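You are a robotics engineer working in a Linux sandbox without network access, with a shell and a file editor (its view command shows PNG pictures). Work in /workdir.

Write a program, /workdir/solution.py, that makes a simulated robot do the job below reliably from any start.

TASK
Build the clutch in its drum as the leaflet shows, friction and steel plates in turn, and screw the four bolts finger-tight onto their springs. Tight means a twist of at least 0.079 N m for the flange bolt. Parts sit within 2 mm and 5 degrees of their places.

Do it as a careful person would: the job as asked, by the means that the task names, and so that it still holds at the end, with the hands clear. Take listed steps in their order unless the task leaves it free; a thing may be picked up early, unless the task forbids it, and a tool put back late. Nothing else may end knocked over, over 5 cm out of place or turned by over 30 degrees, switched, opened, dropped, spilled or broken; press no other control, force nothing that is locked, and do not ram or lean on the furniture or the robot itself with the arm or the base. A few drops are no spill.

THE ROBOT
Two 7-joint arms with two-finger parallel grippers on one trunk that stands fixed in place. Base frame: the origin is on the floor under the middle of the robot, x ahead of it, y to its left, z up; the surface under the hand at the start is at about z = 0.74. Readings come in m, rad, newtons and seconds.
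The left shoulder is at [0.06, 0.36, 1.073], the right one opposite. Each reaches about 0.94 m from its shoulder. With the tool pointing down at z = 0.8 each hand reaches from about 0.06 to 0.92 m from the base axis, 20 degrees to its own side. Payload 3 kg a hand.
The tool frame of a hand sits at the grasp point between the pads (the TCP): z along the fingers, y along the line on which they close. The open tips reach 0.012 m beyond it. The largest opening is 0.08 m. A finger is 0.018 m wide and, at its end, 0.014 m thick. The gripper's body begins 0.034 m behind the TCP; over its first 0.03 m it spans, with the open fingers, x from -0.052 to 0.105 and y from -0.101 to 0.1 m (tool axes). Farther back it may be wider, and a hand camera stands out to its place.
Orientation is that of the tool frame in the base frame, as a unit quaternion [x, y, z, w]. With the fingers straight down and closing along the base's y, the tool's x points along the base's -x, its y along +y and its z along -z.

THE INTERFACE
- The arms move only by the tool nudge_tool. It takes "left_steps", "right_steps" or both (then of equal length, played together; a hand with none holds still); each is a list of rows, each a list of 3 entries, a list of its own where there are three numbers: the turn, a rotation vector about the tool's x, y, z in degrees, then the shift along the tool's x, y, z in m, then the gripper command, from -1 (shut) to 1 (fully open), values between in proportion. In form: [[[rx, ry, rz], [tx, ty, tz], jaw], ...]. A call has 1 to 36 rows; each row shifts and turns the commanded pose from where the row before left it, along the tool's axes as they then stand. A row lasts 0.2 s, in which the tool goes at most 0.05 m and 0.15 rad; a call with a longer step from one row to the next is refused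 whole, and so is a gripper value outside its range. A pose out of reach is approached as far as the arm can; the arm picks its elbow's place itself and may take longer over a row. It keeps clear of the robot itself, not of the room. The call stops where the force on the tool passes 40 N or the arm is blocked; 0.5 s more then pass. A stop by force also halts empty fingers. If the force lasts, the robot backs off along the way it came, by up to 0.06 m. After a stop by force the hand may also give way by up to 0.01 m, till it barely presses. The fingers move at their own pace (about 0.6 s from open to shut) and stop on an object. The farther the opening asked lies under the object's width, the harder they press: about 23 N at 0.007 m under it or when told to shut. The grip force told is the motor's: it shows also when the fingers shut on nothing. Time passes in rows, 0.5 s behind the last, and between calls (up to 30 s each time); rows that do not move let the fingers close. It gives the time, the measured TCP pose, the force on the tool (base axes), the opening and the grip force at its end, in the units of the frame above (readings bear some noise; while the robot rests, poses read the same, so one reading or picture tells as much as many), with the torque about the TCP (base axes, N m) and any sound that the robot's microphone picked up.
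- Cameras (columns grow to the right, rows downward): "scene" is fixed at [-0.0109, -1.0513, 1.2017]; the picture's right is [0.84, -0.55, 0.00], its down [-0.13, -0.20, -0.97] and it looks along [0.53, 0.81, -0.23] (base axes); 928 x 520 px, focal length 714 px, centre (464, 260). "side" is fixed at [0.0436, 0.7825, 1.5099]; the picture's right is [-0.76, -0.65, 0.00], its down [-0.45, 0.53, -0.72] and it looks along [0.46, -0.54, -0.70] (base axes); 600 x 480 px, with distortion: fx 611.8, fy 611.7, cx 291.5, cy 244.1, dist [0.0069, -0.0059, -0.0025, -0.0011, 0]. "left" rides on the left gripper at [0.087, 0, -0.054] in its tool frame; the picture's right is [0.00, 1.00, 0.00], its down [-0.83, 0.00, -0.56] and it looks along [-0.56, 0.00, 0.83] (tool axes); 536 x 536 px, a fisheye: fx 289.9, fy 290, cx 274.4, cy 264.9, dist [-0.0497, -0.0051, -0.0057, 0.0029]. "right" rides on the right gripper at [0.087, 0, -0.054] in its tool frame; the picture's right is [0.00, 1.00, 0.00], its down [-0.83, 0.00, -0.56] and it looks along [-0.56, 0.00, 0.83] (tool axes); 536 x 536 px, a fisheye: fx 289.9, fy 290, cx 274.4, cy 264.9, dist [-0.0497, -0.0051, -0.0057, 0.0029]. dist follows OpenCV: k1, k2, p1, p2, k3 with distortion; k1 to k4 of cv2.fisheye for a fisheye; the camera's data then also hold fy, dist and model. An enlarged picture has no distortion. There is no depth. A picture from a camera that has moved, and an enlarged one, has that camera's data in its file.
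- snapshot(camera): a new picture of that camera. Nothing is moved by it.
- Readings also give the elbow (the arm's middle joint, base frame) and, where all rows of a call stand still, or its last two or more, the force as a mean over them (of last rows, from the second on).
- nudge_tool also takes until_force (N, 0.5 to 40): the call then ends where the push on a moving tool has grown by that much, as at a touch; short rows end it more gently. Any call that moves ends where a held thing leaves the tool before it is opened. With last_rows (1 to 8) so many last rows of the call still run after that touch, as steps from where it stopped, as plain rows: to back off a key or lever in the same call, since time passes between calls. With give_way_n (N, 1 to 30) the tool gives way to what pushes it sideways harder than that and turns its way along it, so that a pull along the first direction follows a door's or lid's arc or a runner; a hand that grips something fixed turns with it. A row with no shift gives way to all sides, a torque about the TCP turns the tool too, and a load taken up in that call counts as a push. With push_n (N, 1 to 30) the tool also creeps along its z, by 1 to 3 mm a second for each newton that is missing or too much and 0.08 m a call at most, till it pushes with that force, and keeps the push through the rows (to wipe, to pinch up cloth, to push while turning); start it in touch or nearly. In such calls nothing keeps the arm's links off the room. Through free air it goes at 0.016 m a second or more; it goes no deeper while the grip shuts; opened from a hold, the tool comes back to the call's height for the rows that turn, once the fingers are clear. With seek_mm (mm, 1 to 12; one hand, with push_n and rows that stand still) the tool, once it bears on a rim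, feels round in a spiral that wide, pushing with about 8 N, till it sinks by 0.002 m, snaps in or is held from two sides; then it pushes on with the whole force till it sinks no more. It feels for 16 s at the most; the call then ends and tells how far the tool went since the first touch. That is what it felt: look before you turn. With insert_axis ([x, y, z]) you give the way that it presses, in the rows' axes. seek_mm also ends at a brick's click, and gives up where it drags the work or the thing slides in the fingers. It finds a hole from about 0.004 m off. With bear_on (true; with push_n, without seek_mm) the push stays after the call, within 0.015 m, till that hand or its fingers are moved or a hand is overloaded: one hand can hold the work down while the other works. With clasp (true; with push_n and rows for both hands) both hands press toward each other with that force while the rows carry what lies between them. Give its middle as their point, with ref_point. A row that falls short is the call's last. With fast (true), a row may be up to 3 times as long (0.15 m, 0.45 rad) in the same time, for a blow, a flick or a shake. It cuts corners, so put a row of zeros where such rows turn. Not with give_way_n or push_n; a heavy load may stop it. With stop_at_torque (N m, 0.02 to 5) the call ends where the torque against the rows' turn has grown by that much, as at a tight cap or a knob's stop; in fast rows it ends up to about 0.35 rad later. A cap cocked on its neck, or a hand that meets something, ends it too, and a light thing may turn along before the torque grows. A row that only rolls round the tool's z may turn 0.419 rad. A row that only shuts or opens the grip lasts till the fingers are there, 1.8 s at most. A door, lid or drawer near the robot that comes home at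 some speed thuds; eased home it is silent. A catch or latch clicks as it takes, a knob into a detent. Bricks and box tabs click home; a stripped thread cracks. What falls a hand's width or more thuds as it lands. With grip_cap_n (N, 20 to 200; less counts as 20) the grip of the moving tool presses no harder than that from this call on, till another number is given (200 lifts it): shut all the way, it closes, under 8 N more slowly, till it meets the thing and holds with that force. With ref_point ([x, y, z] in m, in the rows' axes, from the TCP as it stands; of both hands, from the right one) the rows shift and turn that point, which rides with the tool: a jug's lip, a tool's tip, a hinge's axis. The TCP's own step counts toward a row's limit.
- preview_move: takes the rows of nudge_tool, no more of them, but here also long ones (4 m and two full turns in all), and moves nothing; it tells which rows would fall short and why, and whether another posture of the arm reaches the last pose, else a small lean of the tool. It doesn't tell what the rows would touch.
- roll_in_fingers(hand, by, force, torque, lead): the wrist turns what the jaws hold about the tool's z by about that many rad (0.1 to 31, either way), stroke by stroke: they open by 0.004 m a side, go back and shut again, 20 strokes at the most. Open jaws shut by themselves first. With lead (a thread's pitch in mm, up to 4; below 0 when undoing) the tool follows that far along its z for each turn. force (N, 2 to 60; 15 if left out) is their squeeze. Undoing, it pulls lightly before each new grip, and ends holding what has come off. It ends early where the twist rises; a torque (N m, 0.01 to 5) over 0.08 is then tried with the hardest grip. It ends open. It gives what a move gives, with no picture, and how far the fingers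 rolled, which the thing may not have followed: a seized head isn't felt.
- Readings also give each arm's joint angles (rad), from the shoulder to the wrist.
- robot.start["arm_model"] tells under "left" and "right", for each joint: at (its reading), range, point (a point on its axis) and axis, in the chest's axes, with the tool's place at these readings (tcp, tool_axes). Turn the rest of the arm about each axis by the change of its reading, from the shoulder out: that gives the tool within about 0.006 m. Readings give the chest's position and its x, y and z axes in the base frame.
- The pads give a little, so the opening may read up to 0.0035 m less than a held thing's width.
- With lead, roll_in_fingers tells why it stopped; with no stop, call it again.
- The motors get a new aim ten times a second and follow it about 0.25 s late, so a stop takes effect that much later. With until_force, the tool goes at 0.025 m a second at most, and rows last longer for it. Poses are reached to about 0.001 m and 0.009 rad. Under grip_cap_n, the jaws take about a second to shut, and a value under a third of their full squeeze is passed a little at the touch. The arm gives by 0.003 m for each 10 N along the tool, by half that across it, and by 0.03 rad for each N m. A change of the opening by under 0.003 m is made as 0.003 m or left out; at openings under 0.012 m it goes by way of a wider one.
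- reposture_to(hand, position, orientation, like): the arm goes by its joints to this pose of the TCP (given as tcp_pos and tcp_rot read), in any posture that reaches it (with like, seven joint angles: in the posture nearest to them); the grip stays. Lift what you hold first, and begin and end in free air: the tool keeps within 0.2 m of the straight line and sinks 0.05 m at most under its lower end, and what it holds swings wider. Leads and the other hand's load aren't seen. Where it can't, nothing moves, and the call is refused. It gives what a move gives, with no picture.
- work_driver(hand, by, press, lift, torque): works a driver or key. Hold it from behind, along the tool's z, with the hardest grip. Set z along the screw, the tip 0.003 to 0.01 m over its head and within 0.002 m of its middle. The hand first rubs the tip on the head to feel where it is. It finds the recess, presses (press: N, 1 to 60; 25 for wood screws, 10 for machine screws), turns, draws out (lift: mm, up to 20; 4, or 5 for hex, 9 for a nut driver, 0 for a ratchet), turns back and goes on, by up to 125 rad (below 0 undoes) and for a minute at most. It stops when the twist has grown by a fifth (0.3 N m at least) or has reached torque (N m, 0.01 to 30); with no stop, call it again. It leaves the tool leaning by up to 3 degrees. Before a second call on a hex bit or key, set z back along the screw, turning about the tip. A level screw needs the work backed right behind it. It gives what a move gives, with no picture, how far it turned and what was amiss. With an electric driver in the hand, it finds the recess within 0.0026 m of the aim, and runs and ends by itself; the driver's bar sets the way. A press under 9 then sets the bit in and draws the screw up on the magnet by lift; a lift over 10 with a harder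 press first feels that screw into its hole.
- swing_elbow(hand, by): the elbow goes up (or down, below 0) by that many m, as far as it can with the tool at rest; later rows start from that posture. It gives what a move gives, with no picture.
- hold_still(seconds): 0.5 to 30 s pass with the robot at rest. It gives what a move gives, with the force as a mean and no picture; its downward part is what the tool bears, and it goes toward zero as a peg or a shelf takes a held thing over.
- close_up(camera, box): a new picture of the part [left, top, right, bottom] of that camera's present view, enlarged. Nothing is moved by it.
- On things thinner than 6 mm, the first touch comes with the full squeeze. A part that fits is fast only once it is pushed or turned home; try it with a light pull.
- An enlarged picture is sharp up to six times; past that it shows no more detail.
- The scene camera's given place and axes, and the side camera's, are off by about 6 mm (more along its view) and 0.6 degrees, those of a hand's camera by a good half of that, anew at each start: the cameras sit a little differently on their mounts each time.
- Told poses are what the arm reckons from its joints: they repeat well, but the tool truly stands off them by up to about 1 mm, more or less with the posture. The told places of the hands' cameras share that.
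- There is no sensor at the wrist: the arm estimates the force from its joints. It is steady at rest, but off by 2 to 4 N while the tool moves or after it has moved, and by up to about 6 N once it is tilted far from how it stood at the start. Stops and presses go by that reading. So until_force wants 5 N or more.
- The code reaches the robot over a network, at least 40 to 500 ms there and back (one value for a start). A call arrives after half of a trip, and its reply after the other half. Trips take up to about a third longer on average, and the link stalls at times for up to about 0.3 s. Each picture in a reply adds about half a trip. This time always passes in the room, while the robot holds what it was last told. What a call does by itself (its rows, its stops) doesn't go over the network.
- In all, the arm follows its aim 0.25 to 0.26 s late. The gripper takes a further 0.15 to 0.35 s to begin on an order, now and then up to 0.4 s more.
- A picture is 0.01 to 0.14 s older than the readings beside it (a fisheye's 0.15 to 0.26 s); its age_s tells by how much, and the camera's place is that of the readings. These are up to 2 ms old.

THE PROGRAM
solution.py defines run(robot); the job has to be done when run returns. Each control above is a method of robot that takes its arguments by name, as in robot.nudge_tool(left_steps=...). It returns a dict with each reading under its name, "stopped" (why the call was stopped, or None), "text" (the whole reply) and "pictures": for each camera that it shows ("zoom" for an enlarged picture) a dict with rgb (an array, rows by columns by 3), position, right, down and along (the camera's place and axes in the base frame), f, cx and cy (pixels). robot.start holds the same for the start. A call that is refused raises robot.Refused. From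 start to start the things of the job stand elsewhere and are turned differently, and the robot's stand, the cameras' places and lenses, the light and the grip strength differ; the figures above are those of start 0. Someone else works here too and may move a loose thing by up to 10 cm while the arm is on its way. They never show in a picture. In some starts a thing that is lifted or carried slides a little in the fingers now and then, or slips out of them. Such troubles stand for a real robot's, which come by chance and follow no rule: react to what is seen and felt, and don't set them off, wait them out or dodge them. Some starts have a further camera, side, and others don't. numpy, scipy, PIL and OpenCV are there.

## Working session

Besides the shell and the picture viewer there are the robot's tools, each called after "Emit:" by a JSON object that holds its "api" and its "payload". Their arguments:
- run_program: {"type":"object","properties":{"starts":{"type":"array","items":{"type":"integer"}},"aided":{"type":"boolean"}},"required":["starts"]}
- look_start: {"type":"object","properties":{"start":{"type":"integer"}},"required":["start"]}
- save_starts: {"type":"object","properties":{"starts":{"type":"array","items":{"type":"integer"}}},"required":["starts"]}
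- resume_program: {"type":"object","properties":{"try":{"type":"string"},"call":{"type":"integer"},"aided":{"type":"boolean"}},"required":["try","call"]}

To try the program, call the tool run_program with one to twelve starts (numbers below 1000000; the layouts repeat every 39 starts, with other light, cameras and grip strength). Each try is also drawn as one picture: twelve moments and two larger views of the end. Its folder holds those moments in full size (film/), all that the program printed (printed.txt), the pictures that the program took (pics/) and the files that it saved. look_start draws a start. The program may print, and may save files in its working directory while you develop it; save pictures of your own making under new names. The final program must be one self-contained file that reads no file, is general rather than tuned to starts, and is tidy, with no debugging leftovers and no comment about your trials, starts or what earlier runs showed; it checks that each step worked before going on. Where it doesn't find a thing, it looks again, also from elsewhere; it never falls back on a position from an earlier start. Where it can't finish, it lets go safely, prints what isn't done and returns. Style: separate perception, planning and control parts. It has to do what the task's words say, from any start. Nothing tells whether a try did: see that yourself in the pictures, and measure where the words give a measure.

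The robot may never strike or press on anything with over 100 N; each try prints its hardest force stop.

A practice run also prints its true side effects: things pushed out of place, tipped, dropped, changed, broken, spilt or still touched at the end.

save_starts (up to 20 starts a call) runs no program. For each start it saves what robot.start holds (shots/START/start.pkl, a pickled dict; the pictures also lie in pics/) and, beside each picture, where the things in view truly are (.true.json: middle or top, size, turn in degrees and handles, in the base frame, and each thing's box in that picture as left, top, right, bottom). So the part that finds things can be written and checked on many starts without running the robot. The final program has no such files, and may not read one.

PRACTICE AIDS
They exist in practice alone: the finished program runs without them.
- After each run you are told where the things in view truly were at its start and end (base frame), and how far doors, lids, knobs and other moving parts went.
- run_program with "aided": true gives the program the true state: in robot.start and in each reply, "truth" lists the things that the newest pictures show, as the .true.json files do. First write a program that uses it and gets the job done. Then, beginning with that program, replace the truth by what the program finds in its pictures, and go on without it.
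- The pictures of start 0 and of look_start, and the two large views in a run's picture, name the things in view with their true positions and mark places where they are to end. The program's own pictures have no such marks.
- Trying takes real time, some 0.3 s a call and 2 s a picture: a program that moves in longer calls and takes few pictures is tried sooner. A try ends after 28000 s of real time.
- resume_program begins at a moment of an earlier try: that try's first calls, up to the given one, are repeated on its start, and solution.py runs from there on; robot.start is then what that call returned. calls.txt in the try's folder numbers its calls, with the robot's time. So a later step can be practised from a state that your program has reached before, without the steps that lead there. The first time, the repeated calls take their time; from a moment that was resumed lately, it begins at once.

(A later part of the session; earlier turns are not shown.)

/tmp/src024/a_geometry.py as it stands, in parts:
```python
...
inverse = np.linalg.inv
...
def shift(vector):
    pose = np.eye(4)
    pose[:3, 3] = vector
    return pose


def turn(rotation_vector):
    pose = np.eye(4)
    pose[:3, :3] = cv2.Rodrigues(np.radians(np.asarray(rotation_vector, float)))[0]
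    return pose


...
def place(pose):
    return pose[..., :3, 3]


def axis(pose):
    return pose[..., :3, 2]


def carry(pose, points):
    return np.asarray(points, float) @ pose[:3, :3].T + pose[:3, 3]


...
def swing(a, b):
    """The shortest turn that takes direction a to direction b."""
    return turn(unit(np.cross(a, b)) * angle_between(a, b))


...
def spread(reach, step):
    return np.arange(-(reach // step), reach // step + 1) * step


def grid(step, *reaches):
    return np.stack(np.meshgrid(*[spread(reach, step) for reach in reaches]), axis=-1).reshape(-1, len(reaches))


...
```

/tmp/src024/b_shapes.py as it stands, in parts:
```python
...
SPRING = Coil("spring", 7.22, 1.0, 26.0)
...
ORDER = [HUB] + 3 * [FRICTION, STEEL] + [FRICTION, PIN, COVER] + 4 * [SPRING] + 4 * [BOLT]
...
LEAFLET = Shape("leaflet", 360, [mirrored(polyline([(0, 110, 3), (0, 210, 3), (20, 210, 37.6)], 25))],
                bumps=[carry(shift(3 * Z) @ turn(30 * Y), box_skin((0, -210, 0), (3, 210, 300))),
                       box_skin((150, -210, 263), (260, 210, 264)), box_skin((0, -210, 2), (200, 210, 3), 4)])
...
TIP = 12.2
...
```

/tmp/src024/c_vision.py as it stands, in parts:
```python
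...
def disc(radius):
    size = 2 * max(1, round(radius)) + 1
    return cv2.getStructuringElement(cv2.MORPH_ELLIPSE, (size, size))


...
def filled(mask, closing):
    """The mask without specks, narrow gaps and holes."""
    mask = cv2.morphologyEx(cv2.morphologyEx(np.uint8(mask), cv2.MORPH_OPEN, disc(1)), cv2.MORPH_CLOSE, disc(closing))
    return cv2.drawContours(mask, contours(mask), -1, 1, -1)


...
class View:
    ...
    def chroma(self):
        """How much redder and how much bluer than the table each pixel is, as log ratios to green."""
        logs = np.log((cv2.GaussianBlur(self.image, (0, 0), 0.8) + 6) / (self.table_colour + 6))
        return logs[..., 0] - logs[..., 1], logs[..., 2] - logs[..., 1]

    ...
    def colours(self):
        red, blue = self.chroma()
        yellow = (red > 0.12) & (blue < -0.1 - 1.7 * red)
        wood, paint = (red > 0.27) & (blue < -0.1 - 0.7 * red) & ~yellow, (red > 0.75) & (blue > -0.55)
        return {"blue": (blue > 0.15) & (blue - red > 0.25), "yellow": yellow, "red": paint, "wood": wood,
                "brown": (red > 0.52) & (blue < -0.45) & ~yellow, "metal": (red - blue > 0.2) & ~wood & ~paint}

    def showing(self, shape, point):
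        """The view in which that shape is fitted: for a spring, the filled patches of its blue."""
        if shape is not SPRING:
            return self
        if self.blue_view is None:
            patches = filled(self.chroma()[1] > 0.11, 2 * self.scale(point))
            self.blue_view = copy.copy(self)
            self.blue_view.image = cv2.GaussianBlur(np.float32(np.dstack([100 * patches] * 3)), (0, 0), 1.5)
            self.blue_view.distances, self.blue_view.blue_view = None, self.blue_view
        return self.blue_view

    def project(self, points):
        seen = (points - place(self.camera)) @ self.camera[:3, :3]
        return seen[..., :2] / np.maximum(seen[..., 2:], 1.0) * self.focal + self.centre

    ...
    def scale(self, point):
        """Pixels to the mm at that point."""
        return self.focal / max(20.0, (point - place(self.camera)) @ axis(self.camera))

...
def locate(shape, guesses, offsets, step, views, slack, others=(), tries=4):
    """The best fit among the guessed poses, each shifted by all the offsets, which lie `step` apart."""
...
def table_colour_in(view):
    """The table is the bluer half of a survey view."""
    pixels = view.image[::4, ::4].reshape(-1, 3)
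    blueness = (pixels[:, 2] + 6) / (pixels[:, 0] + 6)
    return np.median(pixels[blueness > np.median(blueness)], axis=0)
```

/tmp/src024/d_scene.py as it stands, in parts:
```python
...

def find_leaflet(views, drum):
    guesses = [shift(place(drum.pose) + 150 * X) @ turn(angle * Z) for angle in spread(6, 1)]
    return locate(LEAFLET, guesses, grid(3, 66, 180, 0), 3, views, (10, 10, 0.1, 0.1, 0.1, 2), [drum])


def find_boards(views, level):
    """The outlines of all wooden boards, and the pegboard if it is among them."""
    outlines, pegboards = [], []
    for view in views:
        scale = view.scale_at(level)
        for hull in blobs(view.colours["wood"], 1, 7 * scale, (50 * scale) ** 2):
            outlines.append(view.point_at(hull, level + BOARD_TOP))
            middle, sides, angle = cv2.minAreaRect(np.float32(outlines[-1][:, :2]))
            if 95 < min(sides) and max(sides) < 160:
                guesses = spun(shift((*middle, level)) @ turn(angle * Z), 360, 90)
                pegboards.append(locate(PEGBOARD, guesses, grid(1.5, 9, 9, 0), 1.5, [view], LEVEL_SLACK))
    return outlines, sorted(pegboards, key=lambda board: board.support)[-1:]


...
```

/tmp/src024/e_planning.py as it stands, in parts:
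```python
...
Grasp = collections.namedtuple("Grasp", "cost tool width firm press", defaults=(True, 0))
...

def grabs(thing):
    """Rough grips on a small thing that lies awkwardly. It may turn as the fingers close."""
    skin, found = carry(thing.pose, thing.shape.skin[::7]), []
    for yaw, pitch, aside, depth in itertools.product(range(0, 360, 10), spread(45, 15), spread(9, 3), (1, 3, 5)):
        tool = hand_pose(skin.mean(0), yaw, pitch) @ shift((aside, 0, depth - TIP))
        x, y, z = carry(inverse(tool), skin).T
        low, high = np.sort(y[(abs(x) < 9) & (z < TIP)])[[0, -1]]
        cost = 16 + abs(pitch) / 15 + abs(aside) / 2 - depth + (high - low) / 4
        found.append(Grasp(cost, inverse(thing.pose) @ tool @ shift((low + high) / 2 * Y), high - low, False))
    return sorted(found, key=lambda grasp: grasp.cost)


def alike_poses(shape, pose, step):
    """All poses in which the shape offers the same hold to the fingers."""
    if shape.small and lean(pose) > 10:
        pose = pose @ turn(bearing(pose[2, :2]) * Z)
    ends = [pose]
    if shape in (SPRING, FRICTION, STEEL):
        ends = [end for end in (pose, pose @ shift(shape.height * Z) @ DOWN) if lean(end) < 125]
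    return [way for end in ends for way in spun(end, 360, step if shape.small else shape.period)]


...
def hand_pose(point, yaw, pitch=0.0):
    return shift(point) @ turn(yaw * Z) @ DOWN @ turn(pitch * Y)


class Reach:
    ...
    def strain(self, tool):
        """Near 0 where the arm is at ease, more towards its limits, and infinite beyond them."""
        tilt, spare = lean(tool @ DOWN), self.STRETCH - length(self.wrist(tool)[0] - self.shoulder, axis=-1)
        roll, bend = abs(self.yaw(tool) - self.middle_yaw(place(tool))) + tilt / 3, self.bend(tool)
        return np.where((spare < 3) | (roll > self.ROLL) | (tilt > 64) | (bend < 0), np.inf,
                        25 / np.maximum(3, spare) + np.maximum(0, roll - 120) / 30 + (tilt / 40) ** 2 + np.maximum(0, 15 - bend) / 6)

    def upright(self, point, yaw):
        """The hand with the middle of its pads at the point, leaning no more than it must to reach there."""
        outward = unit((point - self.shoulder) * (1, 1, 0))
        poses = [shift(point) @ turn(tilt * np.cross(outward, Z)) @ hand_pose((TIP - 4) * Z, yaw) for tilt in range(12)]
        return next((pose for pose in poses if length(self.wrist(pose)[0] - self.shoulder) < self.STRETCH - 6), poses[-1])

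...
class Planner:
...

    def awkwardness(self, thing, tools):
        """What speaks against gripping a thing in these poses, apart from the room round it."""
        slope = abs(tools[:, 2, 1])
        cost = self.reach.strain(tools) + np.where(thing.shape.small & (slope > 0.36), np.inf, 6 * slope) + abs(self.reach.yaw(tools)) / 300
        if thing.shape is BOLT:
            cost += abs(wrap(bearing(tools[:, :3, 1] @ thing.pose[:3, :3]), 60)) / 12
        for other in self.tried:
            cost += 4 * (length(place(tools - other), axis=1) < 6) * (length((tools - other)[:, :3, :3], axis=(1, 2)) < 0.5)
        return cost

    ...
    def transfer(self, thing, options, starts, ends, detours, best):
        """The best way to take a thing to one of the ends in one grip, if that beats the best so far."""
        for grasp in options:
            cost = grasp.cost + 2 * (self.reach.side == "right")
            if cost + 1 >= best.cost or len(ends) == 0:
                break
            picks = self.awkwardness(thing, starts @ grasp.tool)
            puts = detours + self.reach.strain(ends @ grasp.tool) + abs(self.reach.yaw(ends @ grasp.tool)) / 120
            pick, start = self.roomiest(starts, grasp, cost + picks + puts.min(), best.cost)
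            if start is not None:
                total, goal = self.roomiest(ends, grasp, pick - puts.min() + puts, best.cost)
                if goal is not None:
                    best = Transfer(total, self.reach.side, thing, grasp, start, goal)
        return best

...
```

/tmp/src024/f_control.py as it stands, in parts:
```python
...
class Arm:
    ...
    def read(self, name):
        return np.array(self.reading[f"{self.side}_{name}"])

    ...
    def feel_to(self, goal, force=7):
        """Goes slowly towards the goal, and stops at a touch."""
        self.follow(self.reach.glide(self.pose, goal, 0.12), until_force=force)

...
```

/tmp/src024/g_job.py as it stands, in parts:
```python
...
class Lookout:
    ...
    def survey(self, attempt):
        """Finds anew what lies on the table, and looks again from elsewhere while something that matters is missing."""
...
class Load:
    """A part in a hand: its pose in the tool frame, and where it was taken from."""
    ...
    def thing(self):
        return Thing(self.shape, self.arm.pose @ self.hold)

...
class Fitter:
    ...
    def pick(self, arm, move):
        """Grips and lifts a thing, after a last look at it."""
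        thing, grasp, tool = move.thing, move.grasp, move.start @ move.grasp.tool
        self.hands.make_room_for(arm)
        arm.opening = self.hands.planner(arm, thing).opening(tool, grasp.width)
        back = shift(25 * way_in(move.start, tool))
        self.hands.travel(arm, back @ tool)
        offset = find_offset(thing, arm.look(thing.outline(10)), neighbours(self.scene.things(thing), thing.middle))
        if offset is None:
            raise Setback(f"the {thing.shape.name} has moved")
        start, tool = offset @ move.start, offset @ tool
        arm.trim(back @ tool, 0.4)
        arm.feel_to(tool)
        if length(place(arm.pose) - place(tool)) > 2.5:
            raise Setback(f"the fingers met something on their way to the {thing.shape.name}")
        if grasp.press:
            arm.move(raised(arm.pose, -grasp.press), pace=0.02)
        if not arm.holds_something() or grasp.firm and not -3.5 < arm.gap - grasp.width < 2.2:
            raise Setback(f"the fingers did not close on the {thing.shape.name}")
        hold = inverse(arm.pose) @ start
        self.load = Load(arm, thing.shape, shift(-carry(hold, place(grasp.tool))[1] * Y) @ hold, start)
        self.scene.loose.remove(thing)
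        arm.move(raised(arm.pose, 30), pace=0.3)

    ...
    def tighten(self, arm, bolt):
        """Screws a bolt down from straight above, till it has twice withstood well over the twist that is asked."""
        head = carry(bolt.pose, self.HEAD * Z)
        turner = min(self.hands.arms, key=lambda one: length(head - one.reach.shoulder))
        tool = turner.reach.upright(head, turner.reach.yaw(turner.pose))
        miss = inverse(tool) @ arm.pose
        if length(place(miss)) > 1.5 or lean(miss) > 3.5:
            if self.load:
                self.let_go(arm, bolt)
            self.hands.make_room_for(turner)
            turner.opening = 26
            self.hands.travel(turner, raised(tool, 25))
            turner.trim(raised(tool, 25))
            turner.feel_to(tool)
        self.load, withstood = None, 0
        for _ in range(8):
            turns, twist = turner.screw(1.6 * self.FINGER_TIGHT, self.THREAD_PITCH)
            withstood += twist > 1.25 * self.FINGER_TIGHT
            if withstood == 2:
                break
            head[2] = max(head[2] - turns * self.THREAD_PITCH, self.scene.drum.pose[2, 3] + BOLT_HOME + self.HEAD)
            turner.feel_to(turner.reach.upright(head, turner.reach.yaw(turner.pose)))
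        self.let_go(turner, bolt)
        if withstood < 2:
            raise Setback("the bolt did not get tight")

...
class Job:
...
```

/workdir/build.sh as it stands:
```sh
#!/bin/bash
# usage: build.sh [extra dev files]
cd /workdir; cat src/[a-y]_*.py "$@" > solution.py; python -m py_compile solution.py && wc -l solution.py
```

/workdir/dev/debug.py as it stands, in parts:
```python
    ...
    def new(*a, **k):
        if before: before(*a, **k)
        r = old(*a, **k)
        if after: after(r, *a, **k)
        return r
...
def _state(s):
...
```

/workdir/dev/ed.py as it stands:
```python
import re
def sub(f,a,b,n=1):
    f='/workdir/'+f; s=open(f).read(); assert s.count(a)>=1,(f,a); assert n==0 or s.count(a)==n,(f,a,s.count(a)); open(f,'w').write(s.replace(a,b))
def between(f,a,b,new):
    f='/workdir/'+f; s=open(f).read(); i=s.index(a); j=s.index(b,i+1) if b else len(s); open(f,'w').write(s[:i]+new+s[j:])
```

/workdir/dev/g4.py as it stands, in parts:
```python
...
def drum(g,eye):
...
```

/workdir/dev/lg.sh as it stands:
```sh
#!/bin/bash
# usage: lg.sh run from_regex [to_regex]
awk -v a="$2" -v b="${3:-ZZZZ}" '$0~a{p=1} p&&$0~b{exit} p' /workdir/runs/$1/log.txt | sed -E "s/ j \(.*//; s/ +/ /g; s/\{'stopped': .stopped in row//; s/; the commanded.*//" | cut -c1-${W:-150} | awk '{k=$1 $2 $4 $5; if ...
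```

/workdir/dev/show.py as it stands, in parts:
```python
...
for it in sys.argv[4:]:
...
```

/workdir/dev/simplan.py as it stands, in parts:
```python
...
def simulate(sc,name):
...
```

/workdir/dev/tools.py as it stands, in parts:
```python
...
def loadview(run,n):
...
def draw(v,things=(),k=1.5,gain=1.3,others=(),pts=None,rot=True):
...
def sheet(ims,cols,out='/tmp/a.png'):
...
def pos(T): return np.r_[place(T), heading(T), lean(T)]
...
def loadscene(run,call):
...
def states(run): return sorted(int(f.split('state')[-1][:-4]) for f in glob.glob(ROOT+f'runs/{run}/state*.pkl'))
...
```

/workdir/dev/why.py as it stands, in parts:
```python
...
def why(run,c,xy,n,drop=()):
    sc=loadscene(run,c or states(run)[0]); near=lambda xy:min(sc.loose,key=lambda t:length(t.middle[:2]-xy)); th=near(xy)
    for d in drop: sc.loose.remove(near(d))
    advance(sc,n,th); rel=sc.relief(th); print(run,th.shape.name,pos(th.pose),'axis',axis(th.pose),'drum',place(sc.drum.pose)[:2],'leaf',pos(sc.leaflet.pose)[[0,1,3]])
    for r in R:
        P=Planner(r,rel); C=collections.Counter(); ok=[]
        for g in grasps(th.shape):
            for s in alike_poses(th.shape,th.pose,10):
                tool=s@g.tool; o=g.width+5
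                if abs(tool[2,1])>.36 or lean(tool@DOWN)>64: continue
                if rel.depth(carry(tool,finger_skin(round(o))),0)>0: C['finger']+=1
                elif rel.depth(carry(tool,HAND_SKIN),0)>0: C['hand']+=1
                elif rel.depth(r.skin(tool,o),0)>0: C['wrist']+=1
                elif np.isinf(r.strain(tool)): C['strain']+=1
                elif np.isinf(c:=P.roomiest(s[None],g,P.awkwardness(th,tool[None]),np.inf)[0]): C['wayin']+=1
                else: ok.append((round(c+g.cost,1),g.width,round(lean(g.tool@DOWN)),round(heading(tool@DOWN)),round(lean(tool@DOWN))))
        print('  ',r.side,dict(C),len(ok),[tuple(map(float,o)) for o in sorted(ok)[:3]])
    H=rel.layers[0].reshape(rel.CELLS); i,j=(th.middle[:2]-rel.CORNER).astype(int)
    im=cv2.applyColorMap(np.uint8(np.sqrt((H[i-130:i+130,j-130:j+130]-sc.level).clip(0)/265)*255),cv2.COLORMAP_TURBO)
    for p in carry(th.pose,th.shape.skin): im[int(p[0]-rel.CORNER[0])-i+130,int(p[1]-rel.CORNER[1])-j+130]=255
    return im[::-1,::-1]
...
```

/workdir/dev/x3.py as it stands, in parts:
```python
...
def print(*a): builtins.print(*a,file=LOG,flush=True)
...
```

```bash
cd /workdir; cat > /tmp/w.py <<'E'
exec(open('/workdir/dev/tools.py').read())
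ims=[]
for run in ('024_start12','024_start6','024_start7','018_start5'):
    vs=[loadview(run,n) for n in (10,21,28)]; sc=loadscene(run,states(run)[0])
    for v in vs: v.table_colour=table_colour_in(v)
    t=locate(LEAFLET,[shift(place(sc.drum.pose)+100*X)],grid(3,9,9,0),3,vs,(10,10,.1,.1,.1,2),[sc.drum]); print(run,pos(t.pose)[:4]-pos(sc.drum.pose)[:4],t.support)
    v=vs[2]; a=draw(v,[t],k=0.7,gain=1)[-220:]
    v.image=np.float32(np.dstack([filled(v.colours['metal'],3)*200]*3)); b=draw(v,[t],k=0.7,gain=1)[-220:]
    ims+=[a,b]
sheet(ims,2)
E
python /tmp/w.py
```

```text
024_start12 [97.89 -0.33  0.01  0.02] 0.575
024_start6 [106.22  -5.81   0.    -0.39] 0.569620253164557
024_start7 [97.92 -0.49  0.    0.1 ] 0.5229166507720947
018_start5 [106.46  -3.88  -0.05  -0.11] 0.8033332824707031
```

View /tmp/a.png

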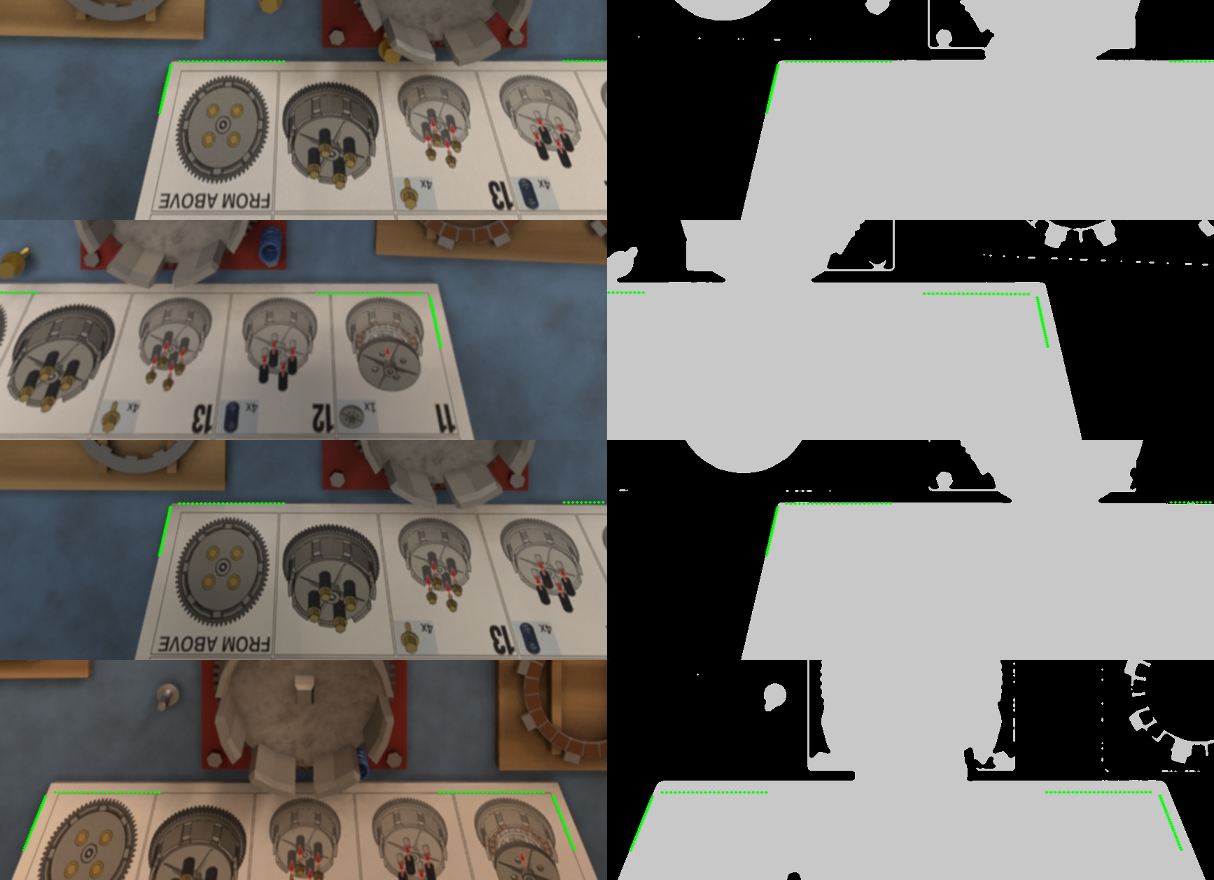

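```bash
cd /workdir; cat > /tmp/e.py <<'E'
exec(open('/workdir/dev/ed.py').read())
between('src/c_vision.py','    def showing(self, shape, point):','    def project(self, points):','''    def of_mask(self, mask):
        """The same view with nothing in it but the mask."""
        view = copy.copy(self)
        view.image = cv2.GaussianBlur(np.float32(np.dstack([100 * mask] * 3)), (0, 0), 1.5)
        view.distances, view.blue_view = None, view
        return view

    def showing(self, shape, point):
        """The view in which that shape is fitted: for a spring, the filled patches of its blue."""
        if shape is SPRING and self.blue_view is None:
            self.blue_view = self.of_mask(filled(self.chroma()[1] > 0.11, 2 * self.scale(point)))
        return self.blue_view if shape is SPRING else self

''')
between('src/d_scene.py','def find_leaflet(views, drum):','def find_boards','''def find_leaflet(views, drum):
    """The leaflet behind the drum, by the outline of its paper."""
    papers = [view.of_mask(cv2.morphologyEx(filled(view.colours["grey"], 1), cv2.MORPH_OPEN, disc(3))) for view in views]
    guesses = [shift(place(drum.pose) + 150 * X) @ turn(angle * Z) for angle in spread(6, 1)]
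    return locate(LEAFLET, guesses, grid(3, 66, 180, 0), 3, papers, (10, 10, 0.1, 0.1, 0.1, 2), [drum], tries=8)


''')
sub('src/c_vision.py','"metal"','"grey"'); sub('src/d_scene.py','"metal"','"grey"',0)
between('src/e_planning.py','def grabs(thing):','def alike_poses','''def grabs(thing):
    """Rough grips on a small thing that lies awkwardly. It may turn as the fingers close."""
    skin, found = carry(thing.pose, thing.shape.skin[::7]), []
    leans = [(0, pitch, 0) for pitch in spread(45, 15)] + [(roll, 0, 0) for roll in spread(30, 10) if roll]
    for yaw, slant in itertools.product(range(0, 360, 10), leans):
        frame = hand_pose(skin.mean(0), yaw) @ turn(slant)
        x, y, z = carry(inverse(frame), skin).T
        for aside, depth in itertools.product(spread(9, 3), (-3, -1, 1, 3, 5)):
            between = (abs(x - aside) < 9) & (z < depth)
            if between.any() and (depth > 0 or depth - z[between].min() > 10):
                low, high = y[between].min(), y[between].max()
                cost = 16 + abs(slant[0]) / 8 + abs(slant[1]) / 15 + abs(aside) / 2 - depth + (high - low) / 4
                tool = inverse(thing.pose) @ frame @ shift((aside, (low + high) / 2, depth - TIP))
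                found.append(Grasp(cost, tool, high - low, False))
    return sorted(found, key=lambda grasp: grasp.cost)


''')
sub('src/e_planning.py','''    def awkwardness(self, thing, tools):''','''    def awkwardness(self, thing, tools, firm):''')
sub('src/e_planning.py','''        slope = abs(tools[:, 2, 1])
        cost = self.reach.strain(tools) + np.where(thing.shape.small & (slope > 0.36), np.inf, 6 * slope) + abs(self.reach.yaw(tools)) / 300
''','''        slope, steepest = abs(tools[:, 2, 1]), 0.36 if firm and thing.shape.small else 1
        cost = self.reach.strain(tools) + np.where(slope > steepest, np.inf, 6 * slope) + abs(self.reach.yaw(tools)) / 300
''')
sub('src/e_planning.py','self.awkwardness(thing, starts @ grasp.tool)','self.awkwardness(thing, starts @ grasp.tool, grasp.firm)')
sub('dev/why.py','P.awkwardness(th,tool[None])','P.awkwardness(th,tool[None],True)')
E
python /tmp/e.py; cat > dev/releaf.py <<'E'
# re-fit the leaflet in saved runs and simulate the whole plan
__name__='x'
exec(open('/workdir/dev/simplan.py').read())
for run in sys.argv[1:]:
    vs=[loadview(run,n) for n in (10,21,28)]; sc=loadscene(run,states(run)[0])
    for v in vs: v.table_colour=table_colour_in(v)
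    old=pos(sc.leaflet.pose)-pos(sc.drum.pose); sc.leaflet=t=find_leaflet(vs,sc.drum); new=pos(t.pose)-pos(sc.drum.pose)
    simulate(sc,f'{run} {old[:2].round()}->{new[[0,1,3]].round(1)} s{t.support:.2f}'); sys.stdout.flush()
E
nproc; free -g | head -2; time (echo 018_start15 018_start20 018_start3 018_start31 021_start10 021_start11 021_start13 021_start26 021_start37 021_start4 021_start5 021_start9 022_start19 022_start32 022_start33 $(ls runs | grep ^024) | OMP_NUM_THREADS=1 OPENBLAS_NUM_THREADS=1 xargs -n 1 -P 4 python dev/releaf.py)
```

```text
2
               total        used        free      shared  buff/cache   available
Mem:               3           0           3           0           0           3
018_start15 [109.   5.]->[102.    6.    0.1] s0.43 | 5s | spr(558,-49,L94) l c22.0 g7.4 w16 66/31->-90/55 seat 3s | spr(852,-37,L1) r c12.2 g4.2 w16 50/29->45/30 seat 1s | bol(844,166,L1) l c13.2 g2.1 w12 -153/6->-150/5 seat 2s | 17s
018_start20 [99.  1.]->[96.6  1.1 -0. ] s0.41 | 10s | spr(914,329,L2) l c11.4 g3.2 w16 -150/27->-150/25 seat 7s | spr(861,86,L1) l c17.4 g4.4 w16 -140/50->-135/50 seat 4s | 27s
018_start3 [103. -32.]->[101.2 -30.6  -1.4] s0.50 | 18s | spr(689,176,L92) r c18.0 g6.5 w16 177/38->-15/50 seat 3s | 29s
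021_start10 [107.  -0.]->[105.2  -0.9  -0.2] s0.50 | 4s | bol(618,52,L160) l c27.8 g15.7 w19 -40/0->20/0 rest160 13s | bol(378,-79,L160) l c45.4 g7.1 w19 -28/40->0/8 rest112 2s | bol(375,-80,L112) l c17.8 g7.8 w19 -0/52->-90/60 seat 2s | 30s
021_start13 [114. -45.]->[103.8 -41.4   0.9] s0.51 | 2s | spr(860,80,L1) l c9.7 g3.1 w16 150/20->-135/20 seat 2s | bol(623,61,L162) l c28.0 g15.7 w19 -80/0->10/0 rest162 16s | bol(439,-1,L162) l c45.0 g7.1 w19 23/42->0/8 rest112 2s | bol(435,-80,L112) l c19.9 g7.8 w19 -0/52->-90/60 seat 2s | 29s
021_start26 [107.  18.]->[105.8  19.1   0.2] s0.47 | 2s | bol(529,-6,L68) l c14.3 g7.9 w19 -88/38->45/30 seat 1s | 12s
018_start31 [99. -1.]->[96.7 -1.2 -0.2] s0.43 | AHEAD spr(776,307,L93) l c26.6 g15.2 w17 90/0->-0/0 rest93 | 50s | lif(716,192,L1) l c12.1 g3.0 w8 -20/11->30/10 rest0 3s | spr(380,-60,L93) l c11.1 g6.2 w16 -2/48->-75/45 seat 3s | spr(695,263,L91) l c28.8 g18.2 w17 0/0->0/0 rest91 13s | spr(380,-60,L91) l c11.1 g6.2 w16 -2/46->-90/45 seat 2s | 76s
021_start37 [97.  0.]->[95.6  0.2  0. ] s0.50 | AHEAD spr(789,45,L90) l c30.7 g18.4 w17 -90/10->-0/10 rest90 | 30s | spr(380,60,L90) l c10.2 g5.8 w16 -1/50->45/40 seat 1s | bol(834,26,L0) l c11.3 g3.1 w12 139/20->-135/20 seat 1s | 38s
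021_start11 [114.   6.]->[103.4   8.1   0.3] s0.47 | AHEAD spr(832,126,L2) l c14.9 g5.4 w16 -60/7->0/5 rest0 | 50s | lif(696,118,L77) l c32.5 g10.4 w8 19/7->-120/18 rest52 13s | lif(381,61,L52) r c11.4 g0.0 w8 60/52->0/0 rest0 2s | spr(803,305,L90) l c13.6 g6.7 w16 91/35->-90/55 seat 2s | bol(670,49,L112) l c29.3 g15.7 w19 -90/0->-0/0 rest112 13s | bol(435,41,L112) l c19.5 g7.8 w19 -11/52->-90/60 seat 1s | 87s
021_start5 [98. -1.]->[96.4  0.5 -0. ] s0.51 | AHEAD spr(864,192,L0) l c20.3 g6.2 w16 30/10->0/10 rest0 | 39s | lif(819,38,L1) r c16.2 g2.9 w8 50/30->-30/30 rest0 4s | spr(751,260,L89) l c13.0 g6.7 w16 88/34->-90/55 seat 2s | 51s
021_start4 [108.  51.]->[106.6  50.2  -0.2] s0.50 | 27s | spr(798,-27,L1) l c12.4 g2.4 w16 -30/16->0/15 rest0 15s | lif(812,-16,L108) l c41.3 g20.9 w19 150/15->-120/15 rest108 15s | lif(382,-20,L108) l c27.1 g8.6 w18 4/38->30/18 rest52 3s | 69s
021_start9 [106.  44.]->[105.6  43.9   0.5] s0.49 | AHEAD spr(788,205,L91) l c35.0 g20.4 w16 90/10->180/10 rest91 | 37s | spr(380,60,L91) l c11.0 g6.2 w16 -0/46->-90/45 seat 2s | 44s
022_start32 [103.   9.]->[101.8   8.5  -0.2] s0.49 | 17s | spr(692,305,L84) l c14.8 g8.4 w16 88/41->-90/55 seat 3s | 28s
022_start33 [104. -25.]->[102.1 -24.3   1. ] s0.53 | 17s | spr(810,257,L91) l c18.0 g6.8 w16 94/29->-90/60 seat 3s | 27s
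022_start19 [98.  1.]->[96.4 -0.1 -0.1] s0.47 | 28s | spr(749,44,L89) l c30.5 g16.6 w18 80/15->-10/15 rest89 16s | spr(440,-160,L89) l c11.7 g6.2 w16 -4/44->-90/45 seat 2s | 53s
024_start14 [98.  0.]->[97.3  0.9 -0.1] s0.45 | 4s | bol(811,5,L2) l c9.4 g3.2 w12 148/11->45/10 seat 1s | 13s
024_start12 [ 86. -87.]->[96.8 -1.   0.1] s0.44 | AHEAD bol(821,218,L0) l c9.1 g0.0 w12 -19/0->0/0 rest0 | 12s | lif(744,330,L1) l c12.6 g2.8 w8 -90/9->0/10 rest0 3s | 22s
024_start16 [102.   3.]->[101.6   1.8  -0.6] s0.50 | 1s | 8s
024_start7 [ 90. -88.]->[96.8 -1.   0.3] s0.36 | 1s | 8s
024_start18 [ 97. -23.]->[ 95.4 -24.2  -2.9] s0.41 | 4s | spr(842,86,L0) l c11.9 g4.0 w16 150/15->-120/15 seat 4s | 16s
024_start6 [87. 88.]->[96.7  1.6 -0.4] s0.40 | 3s | spr(803,124,L2) l c9.3 g6.2 w16 10/3->-30/5 seat 5s | 15s
024_start8 [98. -0.]->[96.9  0.5  0. ] s0.46 | AHEAD spr(798,40,L1) l c16.3 g5.4 w16 -40/6->0/5 rest0 | 7s | 15s
024_start17 [102.   1.]->[95.7  2.1 -0.1] s0.43 | 40s | spr(836,31,L2) r c51.4 g27.8 w22 140/30->-10/30 rest2 14s | bol(795,7,L0) l c9.8 g5.0 w12 44/25->0/25 seat 0s | 60s
real	7m37.439s
user	14m16.063s
sys	0m17.932s
```

```bash
cd /workdir; cat dev/mkstate.py; cat dev/drops.py; cat > /tmp/e.py <<'E'
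exec(open('/workdir/dev/ed.py').read())
sub('src/g_job.py','turner.feel_to(turner.reach.upright(head, turner.reach.yaw(turner.pose)))','turner.feel_to(turner.reach.upright(head + 0.8 * Z, turner.reach.yaw(turner.pose)))')
E
python /tmp/e.py
```

```text
# usage: mkstate.py run call [extra code] -> dev/st.py
import sys,glob
d=sorted(glob.glob(f'/workdir/runs/{sys.argv[1]}'))[0]; n=int(sys.argv[2])
open('/workdir/dev/st.py','w').write(f"_STATE=({n},{open(f'{d}/state{n}.pkl','rb').read()!r})\n"+'\n'.join(sys.argv[3:])+'\n')
_RNG = np.random.default_rng(); _travel = Hands.travel; _DROPPED = set()
def _travel2(s, arm, goal, load=None):
    n = len(s.scene.built)
    if load and n not in _DROPPED and _RNG.random() < _PDROP.get(load.shape, 0):
        _DROPPED.add(n)
        goals = tuple(s.planner(arm).route(arm.pose, goal, arm.gap, carry(load.hold, load.shape.skin[::20])))
        poses = [pose for a, b in zip((arm.pose,) + goals, goals) for pose in arm.reach.glide(a, b, 0.7)]
        k = int(_RNG.integers(0, len(poses))); rows = arm.rows((poses + 4 * poses[-1:])[:k + 4])
        for r in rows[k:]: r[2] = min(1, (arm.gap + 9) / 40 - 1)
        for i in range(0, len(rows), 36): arm.reading = arm.call('nudge_tool', **{f'{arm.side}_steps': rows[i:i + 36]})
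        log('FORCED', k, len(poses), pos(load.thing.pose)); raise Setback('forced')
    _travel(s, arm, goal, load)
Hands.travel = _travel2
_PDROP = {HUB: .4, FRICTION: .2, STEEL: .25, PIN: .15, COVER: .4, SPRING: .25, BOLT: .25}
Job.PATIENCE = 6
```

```bash
cd /workdir; python dev/mkstate.py 024_start17 52 "
def _work(s):
    s.scene.leaflet.pose = shift(place(s.scene.drum.pose) + (95.7, 2.1, 0))
    for k in range(4):
        try:
            if k: s.fitter.free_hands(); s.lookout.survey(0)
            th = min((t for t in s.scene.loose if t.shape is SPRING), key=lambda t: length(t.middle[:2] - (836, 31)))
            s.make(plan_transfer([th], s.scene, s.hands.reaches, s.tried_grips, False))
            s.lookout.inspect(s.scene.loose[-1]); break
        except Setback: pass
    return []
Job.work = _work"; ./build.sh dev/debug.py dev/st.py
```

```text
1968 solution.py
```

Emit:
{"api": "resume_program", "payload": {"try": "024_start17", "call": 52, "aided": true}}

```text
start 17: the program ran to its end; ended at 189 s after 25 calls; force stops 0; side effects: none; picture: runs/025_start17/film.png
truly, at the start (base frame, m): splined hub middle [0.617, 0.177, 0.763], turned -81.0 degrees; brown friction plate middle [0.652, 0.342, 0.758], turned -93.0 degrees; steel plate middle [0.656, -0.134, 0.758], turned -85.0 degrees; brown friction plate middle [0.659, 0.49, 0.758], turned -79.0 degrees; steel plate middle [0.656, -0.275, 0.758], turned -75.0 degrees; brown friction plate middle [0.804, 0.335, 0.758], turned -65.0 degrees; steel plate middle [0.808, -0.134, 0.758], turned -65.0 degrees; brown friction plate middle [0.811, 0.483, 0.758], turned -51.0 degrees; webbed pressure plate middle [0.823, -0.304, 0.76], turned 164.0 degrees; lifter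 pin middle [0.524, -0.091, 0.753], turned 142.0 degrees; blue spring middle [0.534, 0.289, 0.753], turned -32.0 degrees; blue spring middle [0.642, 0.071, 0.762], turned -109.0 degrees; blue spring middle [0.509, 0.026, 0.753], turned 178.0 degrees; blue spring middle [0.836, 0.03, 0.761], turned 171.0 degrees; flange bolt middle [0.795, 0.005, 0.754], turned -16.0 degrees; flange bolt middle [0.735, -0.007, 0.754], turned -38.0 degrees
truly, at the end (base frame, m): splined hub middle [0.617, 0.177, 0.763], turned -81.0 degrees; brown friction plate middle [0.652, 0.342, 0.758], turned -93.0 degrees; steel plate middle [0.656, -0.134, 0.758], turned -85.0 degrees; brown friction plate middle [0.659, 0.49, 0.758], turned -79.0 degrees; steel plate middle [0.656, -0.275, 0.758], turned -75.0 degrees; brown friction plate middle [0.804, 0.335, 0.758], turned -65.0 degrees; steel plate middle [0.808, -0.134, 0.758], turned -65.0 degrees; brown friction plate middle [0.811, 0.483, 0.758], turned -51.0 degrees; webbed pressure plate middle [0.823, -0.304, 0.76], turned 164.0 degrees; lifter pin middle [0.524, -0.091, 0.753], turned 142.0 degrees; blue spring middle [0.534, 0.289, 0.753], turned -32.0 degrees; blue spring middle [0.642, 0.071, 0.762], turned -109.0 degrees; blue spring middle [0.509, 0.026, 0.753], turned 178.0 degrees; blue spring middle [0.388, -0.096, 0.748], turned -51.0 degrees; flange bolt middle [0.795, 0.005, 0.754], turned -16.0 degrees; flange bolt middle [0.735, -0.007, 0.754], turned -38.0 degrees
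The clutch is built and its four bolts are tight.
```

```bash
cd /workdir; W=200 dev/lg.sh 025_start17 "c" ; python dev/show.py 025_start17 3 0.7 f0-2
```

```text
c59 fit 0 spring [0, 1] (835.7 31.5 747.1 0.0 0.3) s 0.72 err(-0.3 1.5 -0.9) T0
c59 pick spr right cost 54.14 grasp 30.97 w 20.90 (837.2 23.8 774.9 140.0 30.0) -> (374.8 -94.1 768.3 -10.0 30.0)
c61 fit 1 spring [2] (835.4 31.4 747.9 0.0 0.3) s 0.77 err(-0.6 1.4 -0.1) T0
c65 feel r miss (0.1 0.2 0.2) F (-1.9 0.1 1.0)
c67 held gap 15.60
c70 ! nudge_tool  9 (right hand): the force on the tool changed by as much as was asked
c70 feel r miss (0.3 0.3 3.0) F (-1.0 -0.5 1.2)
c70 let go (380.3 -99.7 740.6 -149.9 0.2) tool (-10.1 30.5)
c77 fit 6 spring [3, 4] (398.1 -87.2 747.3 -141.8 86.8) s 0.71 err(-0.0 0.7 0.0) T90
```

View /tmp/a.png

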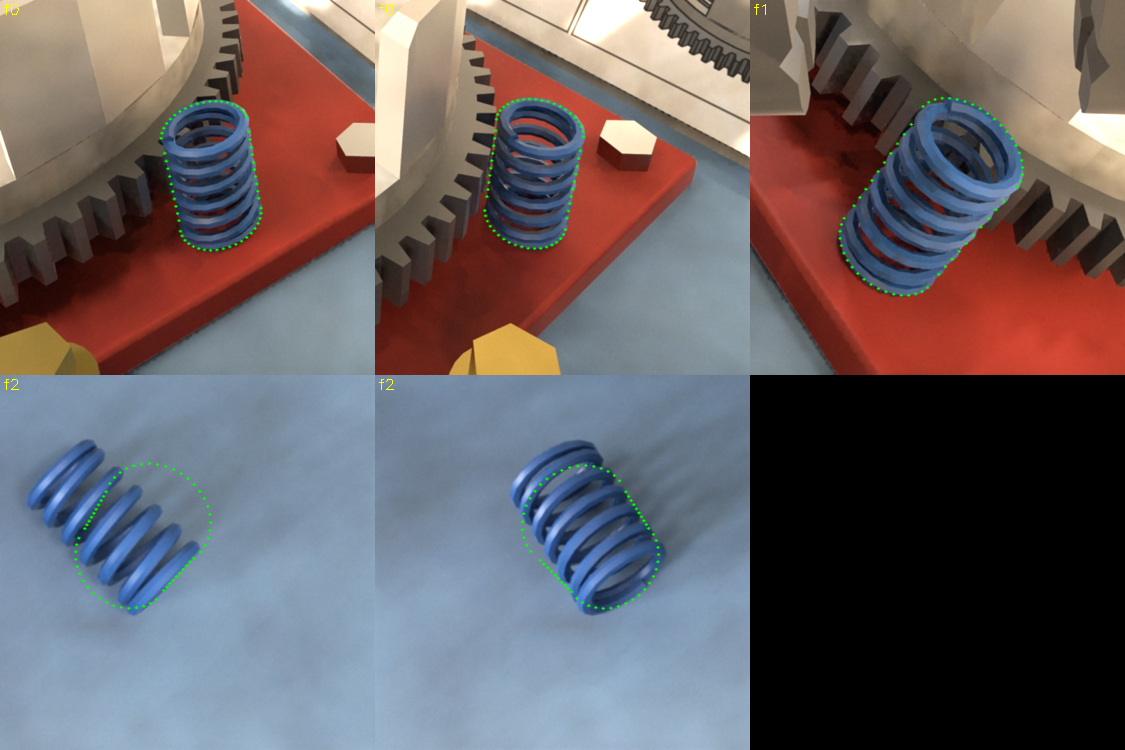

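```bash
cd /workdir; cat > /tmp/e.py <<'E'
exec(open('/workdir/dev/ed.py').read())
sub('src/g_job.py','''        hold = inverse(arm.pose) @ start
        self.load = Load(arm, thing.shape, shift(-carry(hold, place(grasp.tool))[1] * Y) @ hold, start)
''','''        self.load = Load(arm, thing.shape, gripped(thing.shape, grasp, inverse(arm.pose) @ start), start)
''')
sub('src/e_planning.py','''def alike_poses(shape, pose, step):''','''def gripped(shape, grasp, hold):
    """A part's pose in the tool frame once the fingers have shut: they centre it, and square a spring to their pads."""
    if shape is SPRING and abs(hold[1, 2]) < 0.6:
        hold = swing(axis(hold), axis(hold) * (1, 0, 1)) @ hold
    return shift(-carry(hold, place(grasp.tool))[1] * Y) @ hold


def alike_poses(shape, pose, step):''')
E
python /tmp/e.py; cat > dev/surveyonly.py <<'E'
def _work(s):
    s.lookout.survey(0); _state(s); return ORDER
Job.work = _work
E
./build.sh dev/debug.py dev/surveyonly.py
```

```text
1964 solution.py
```

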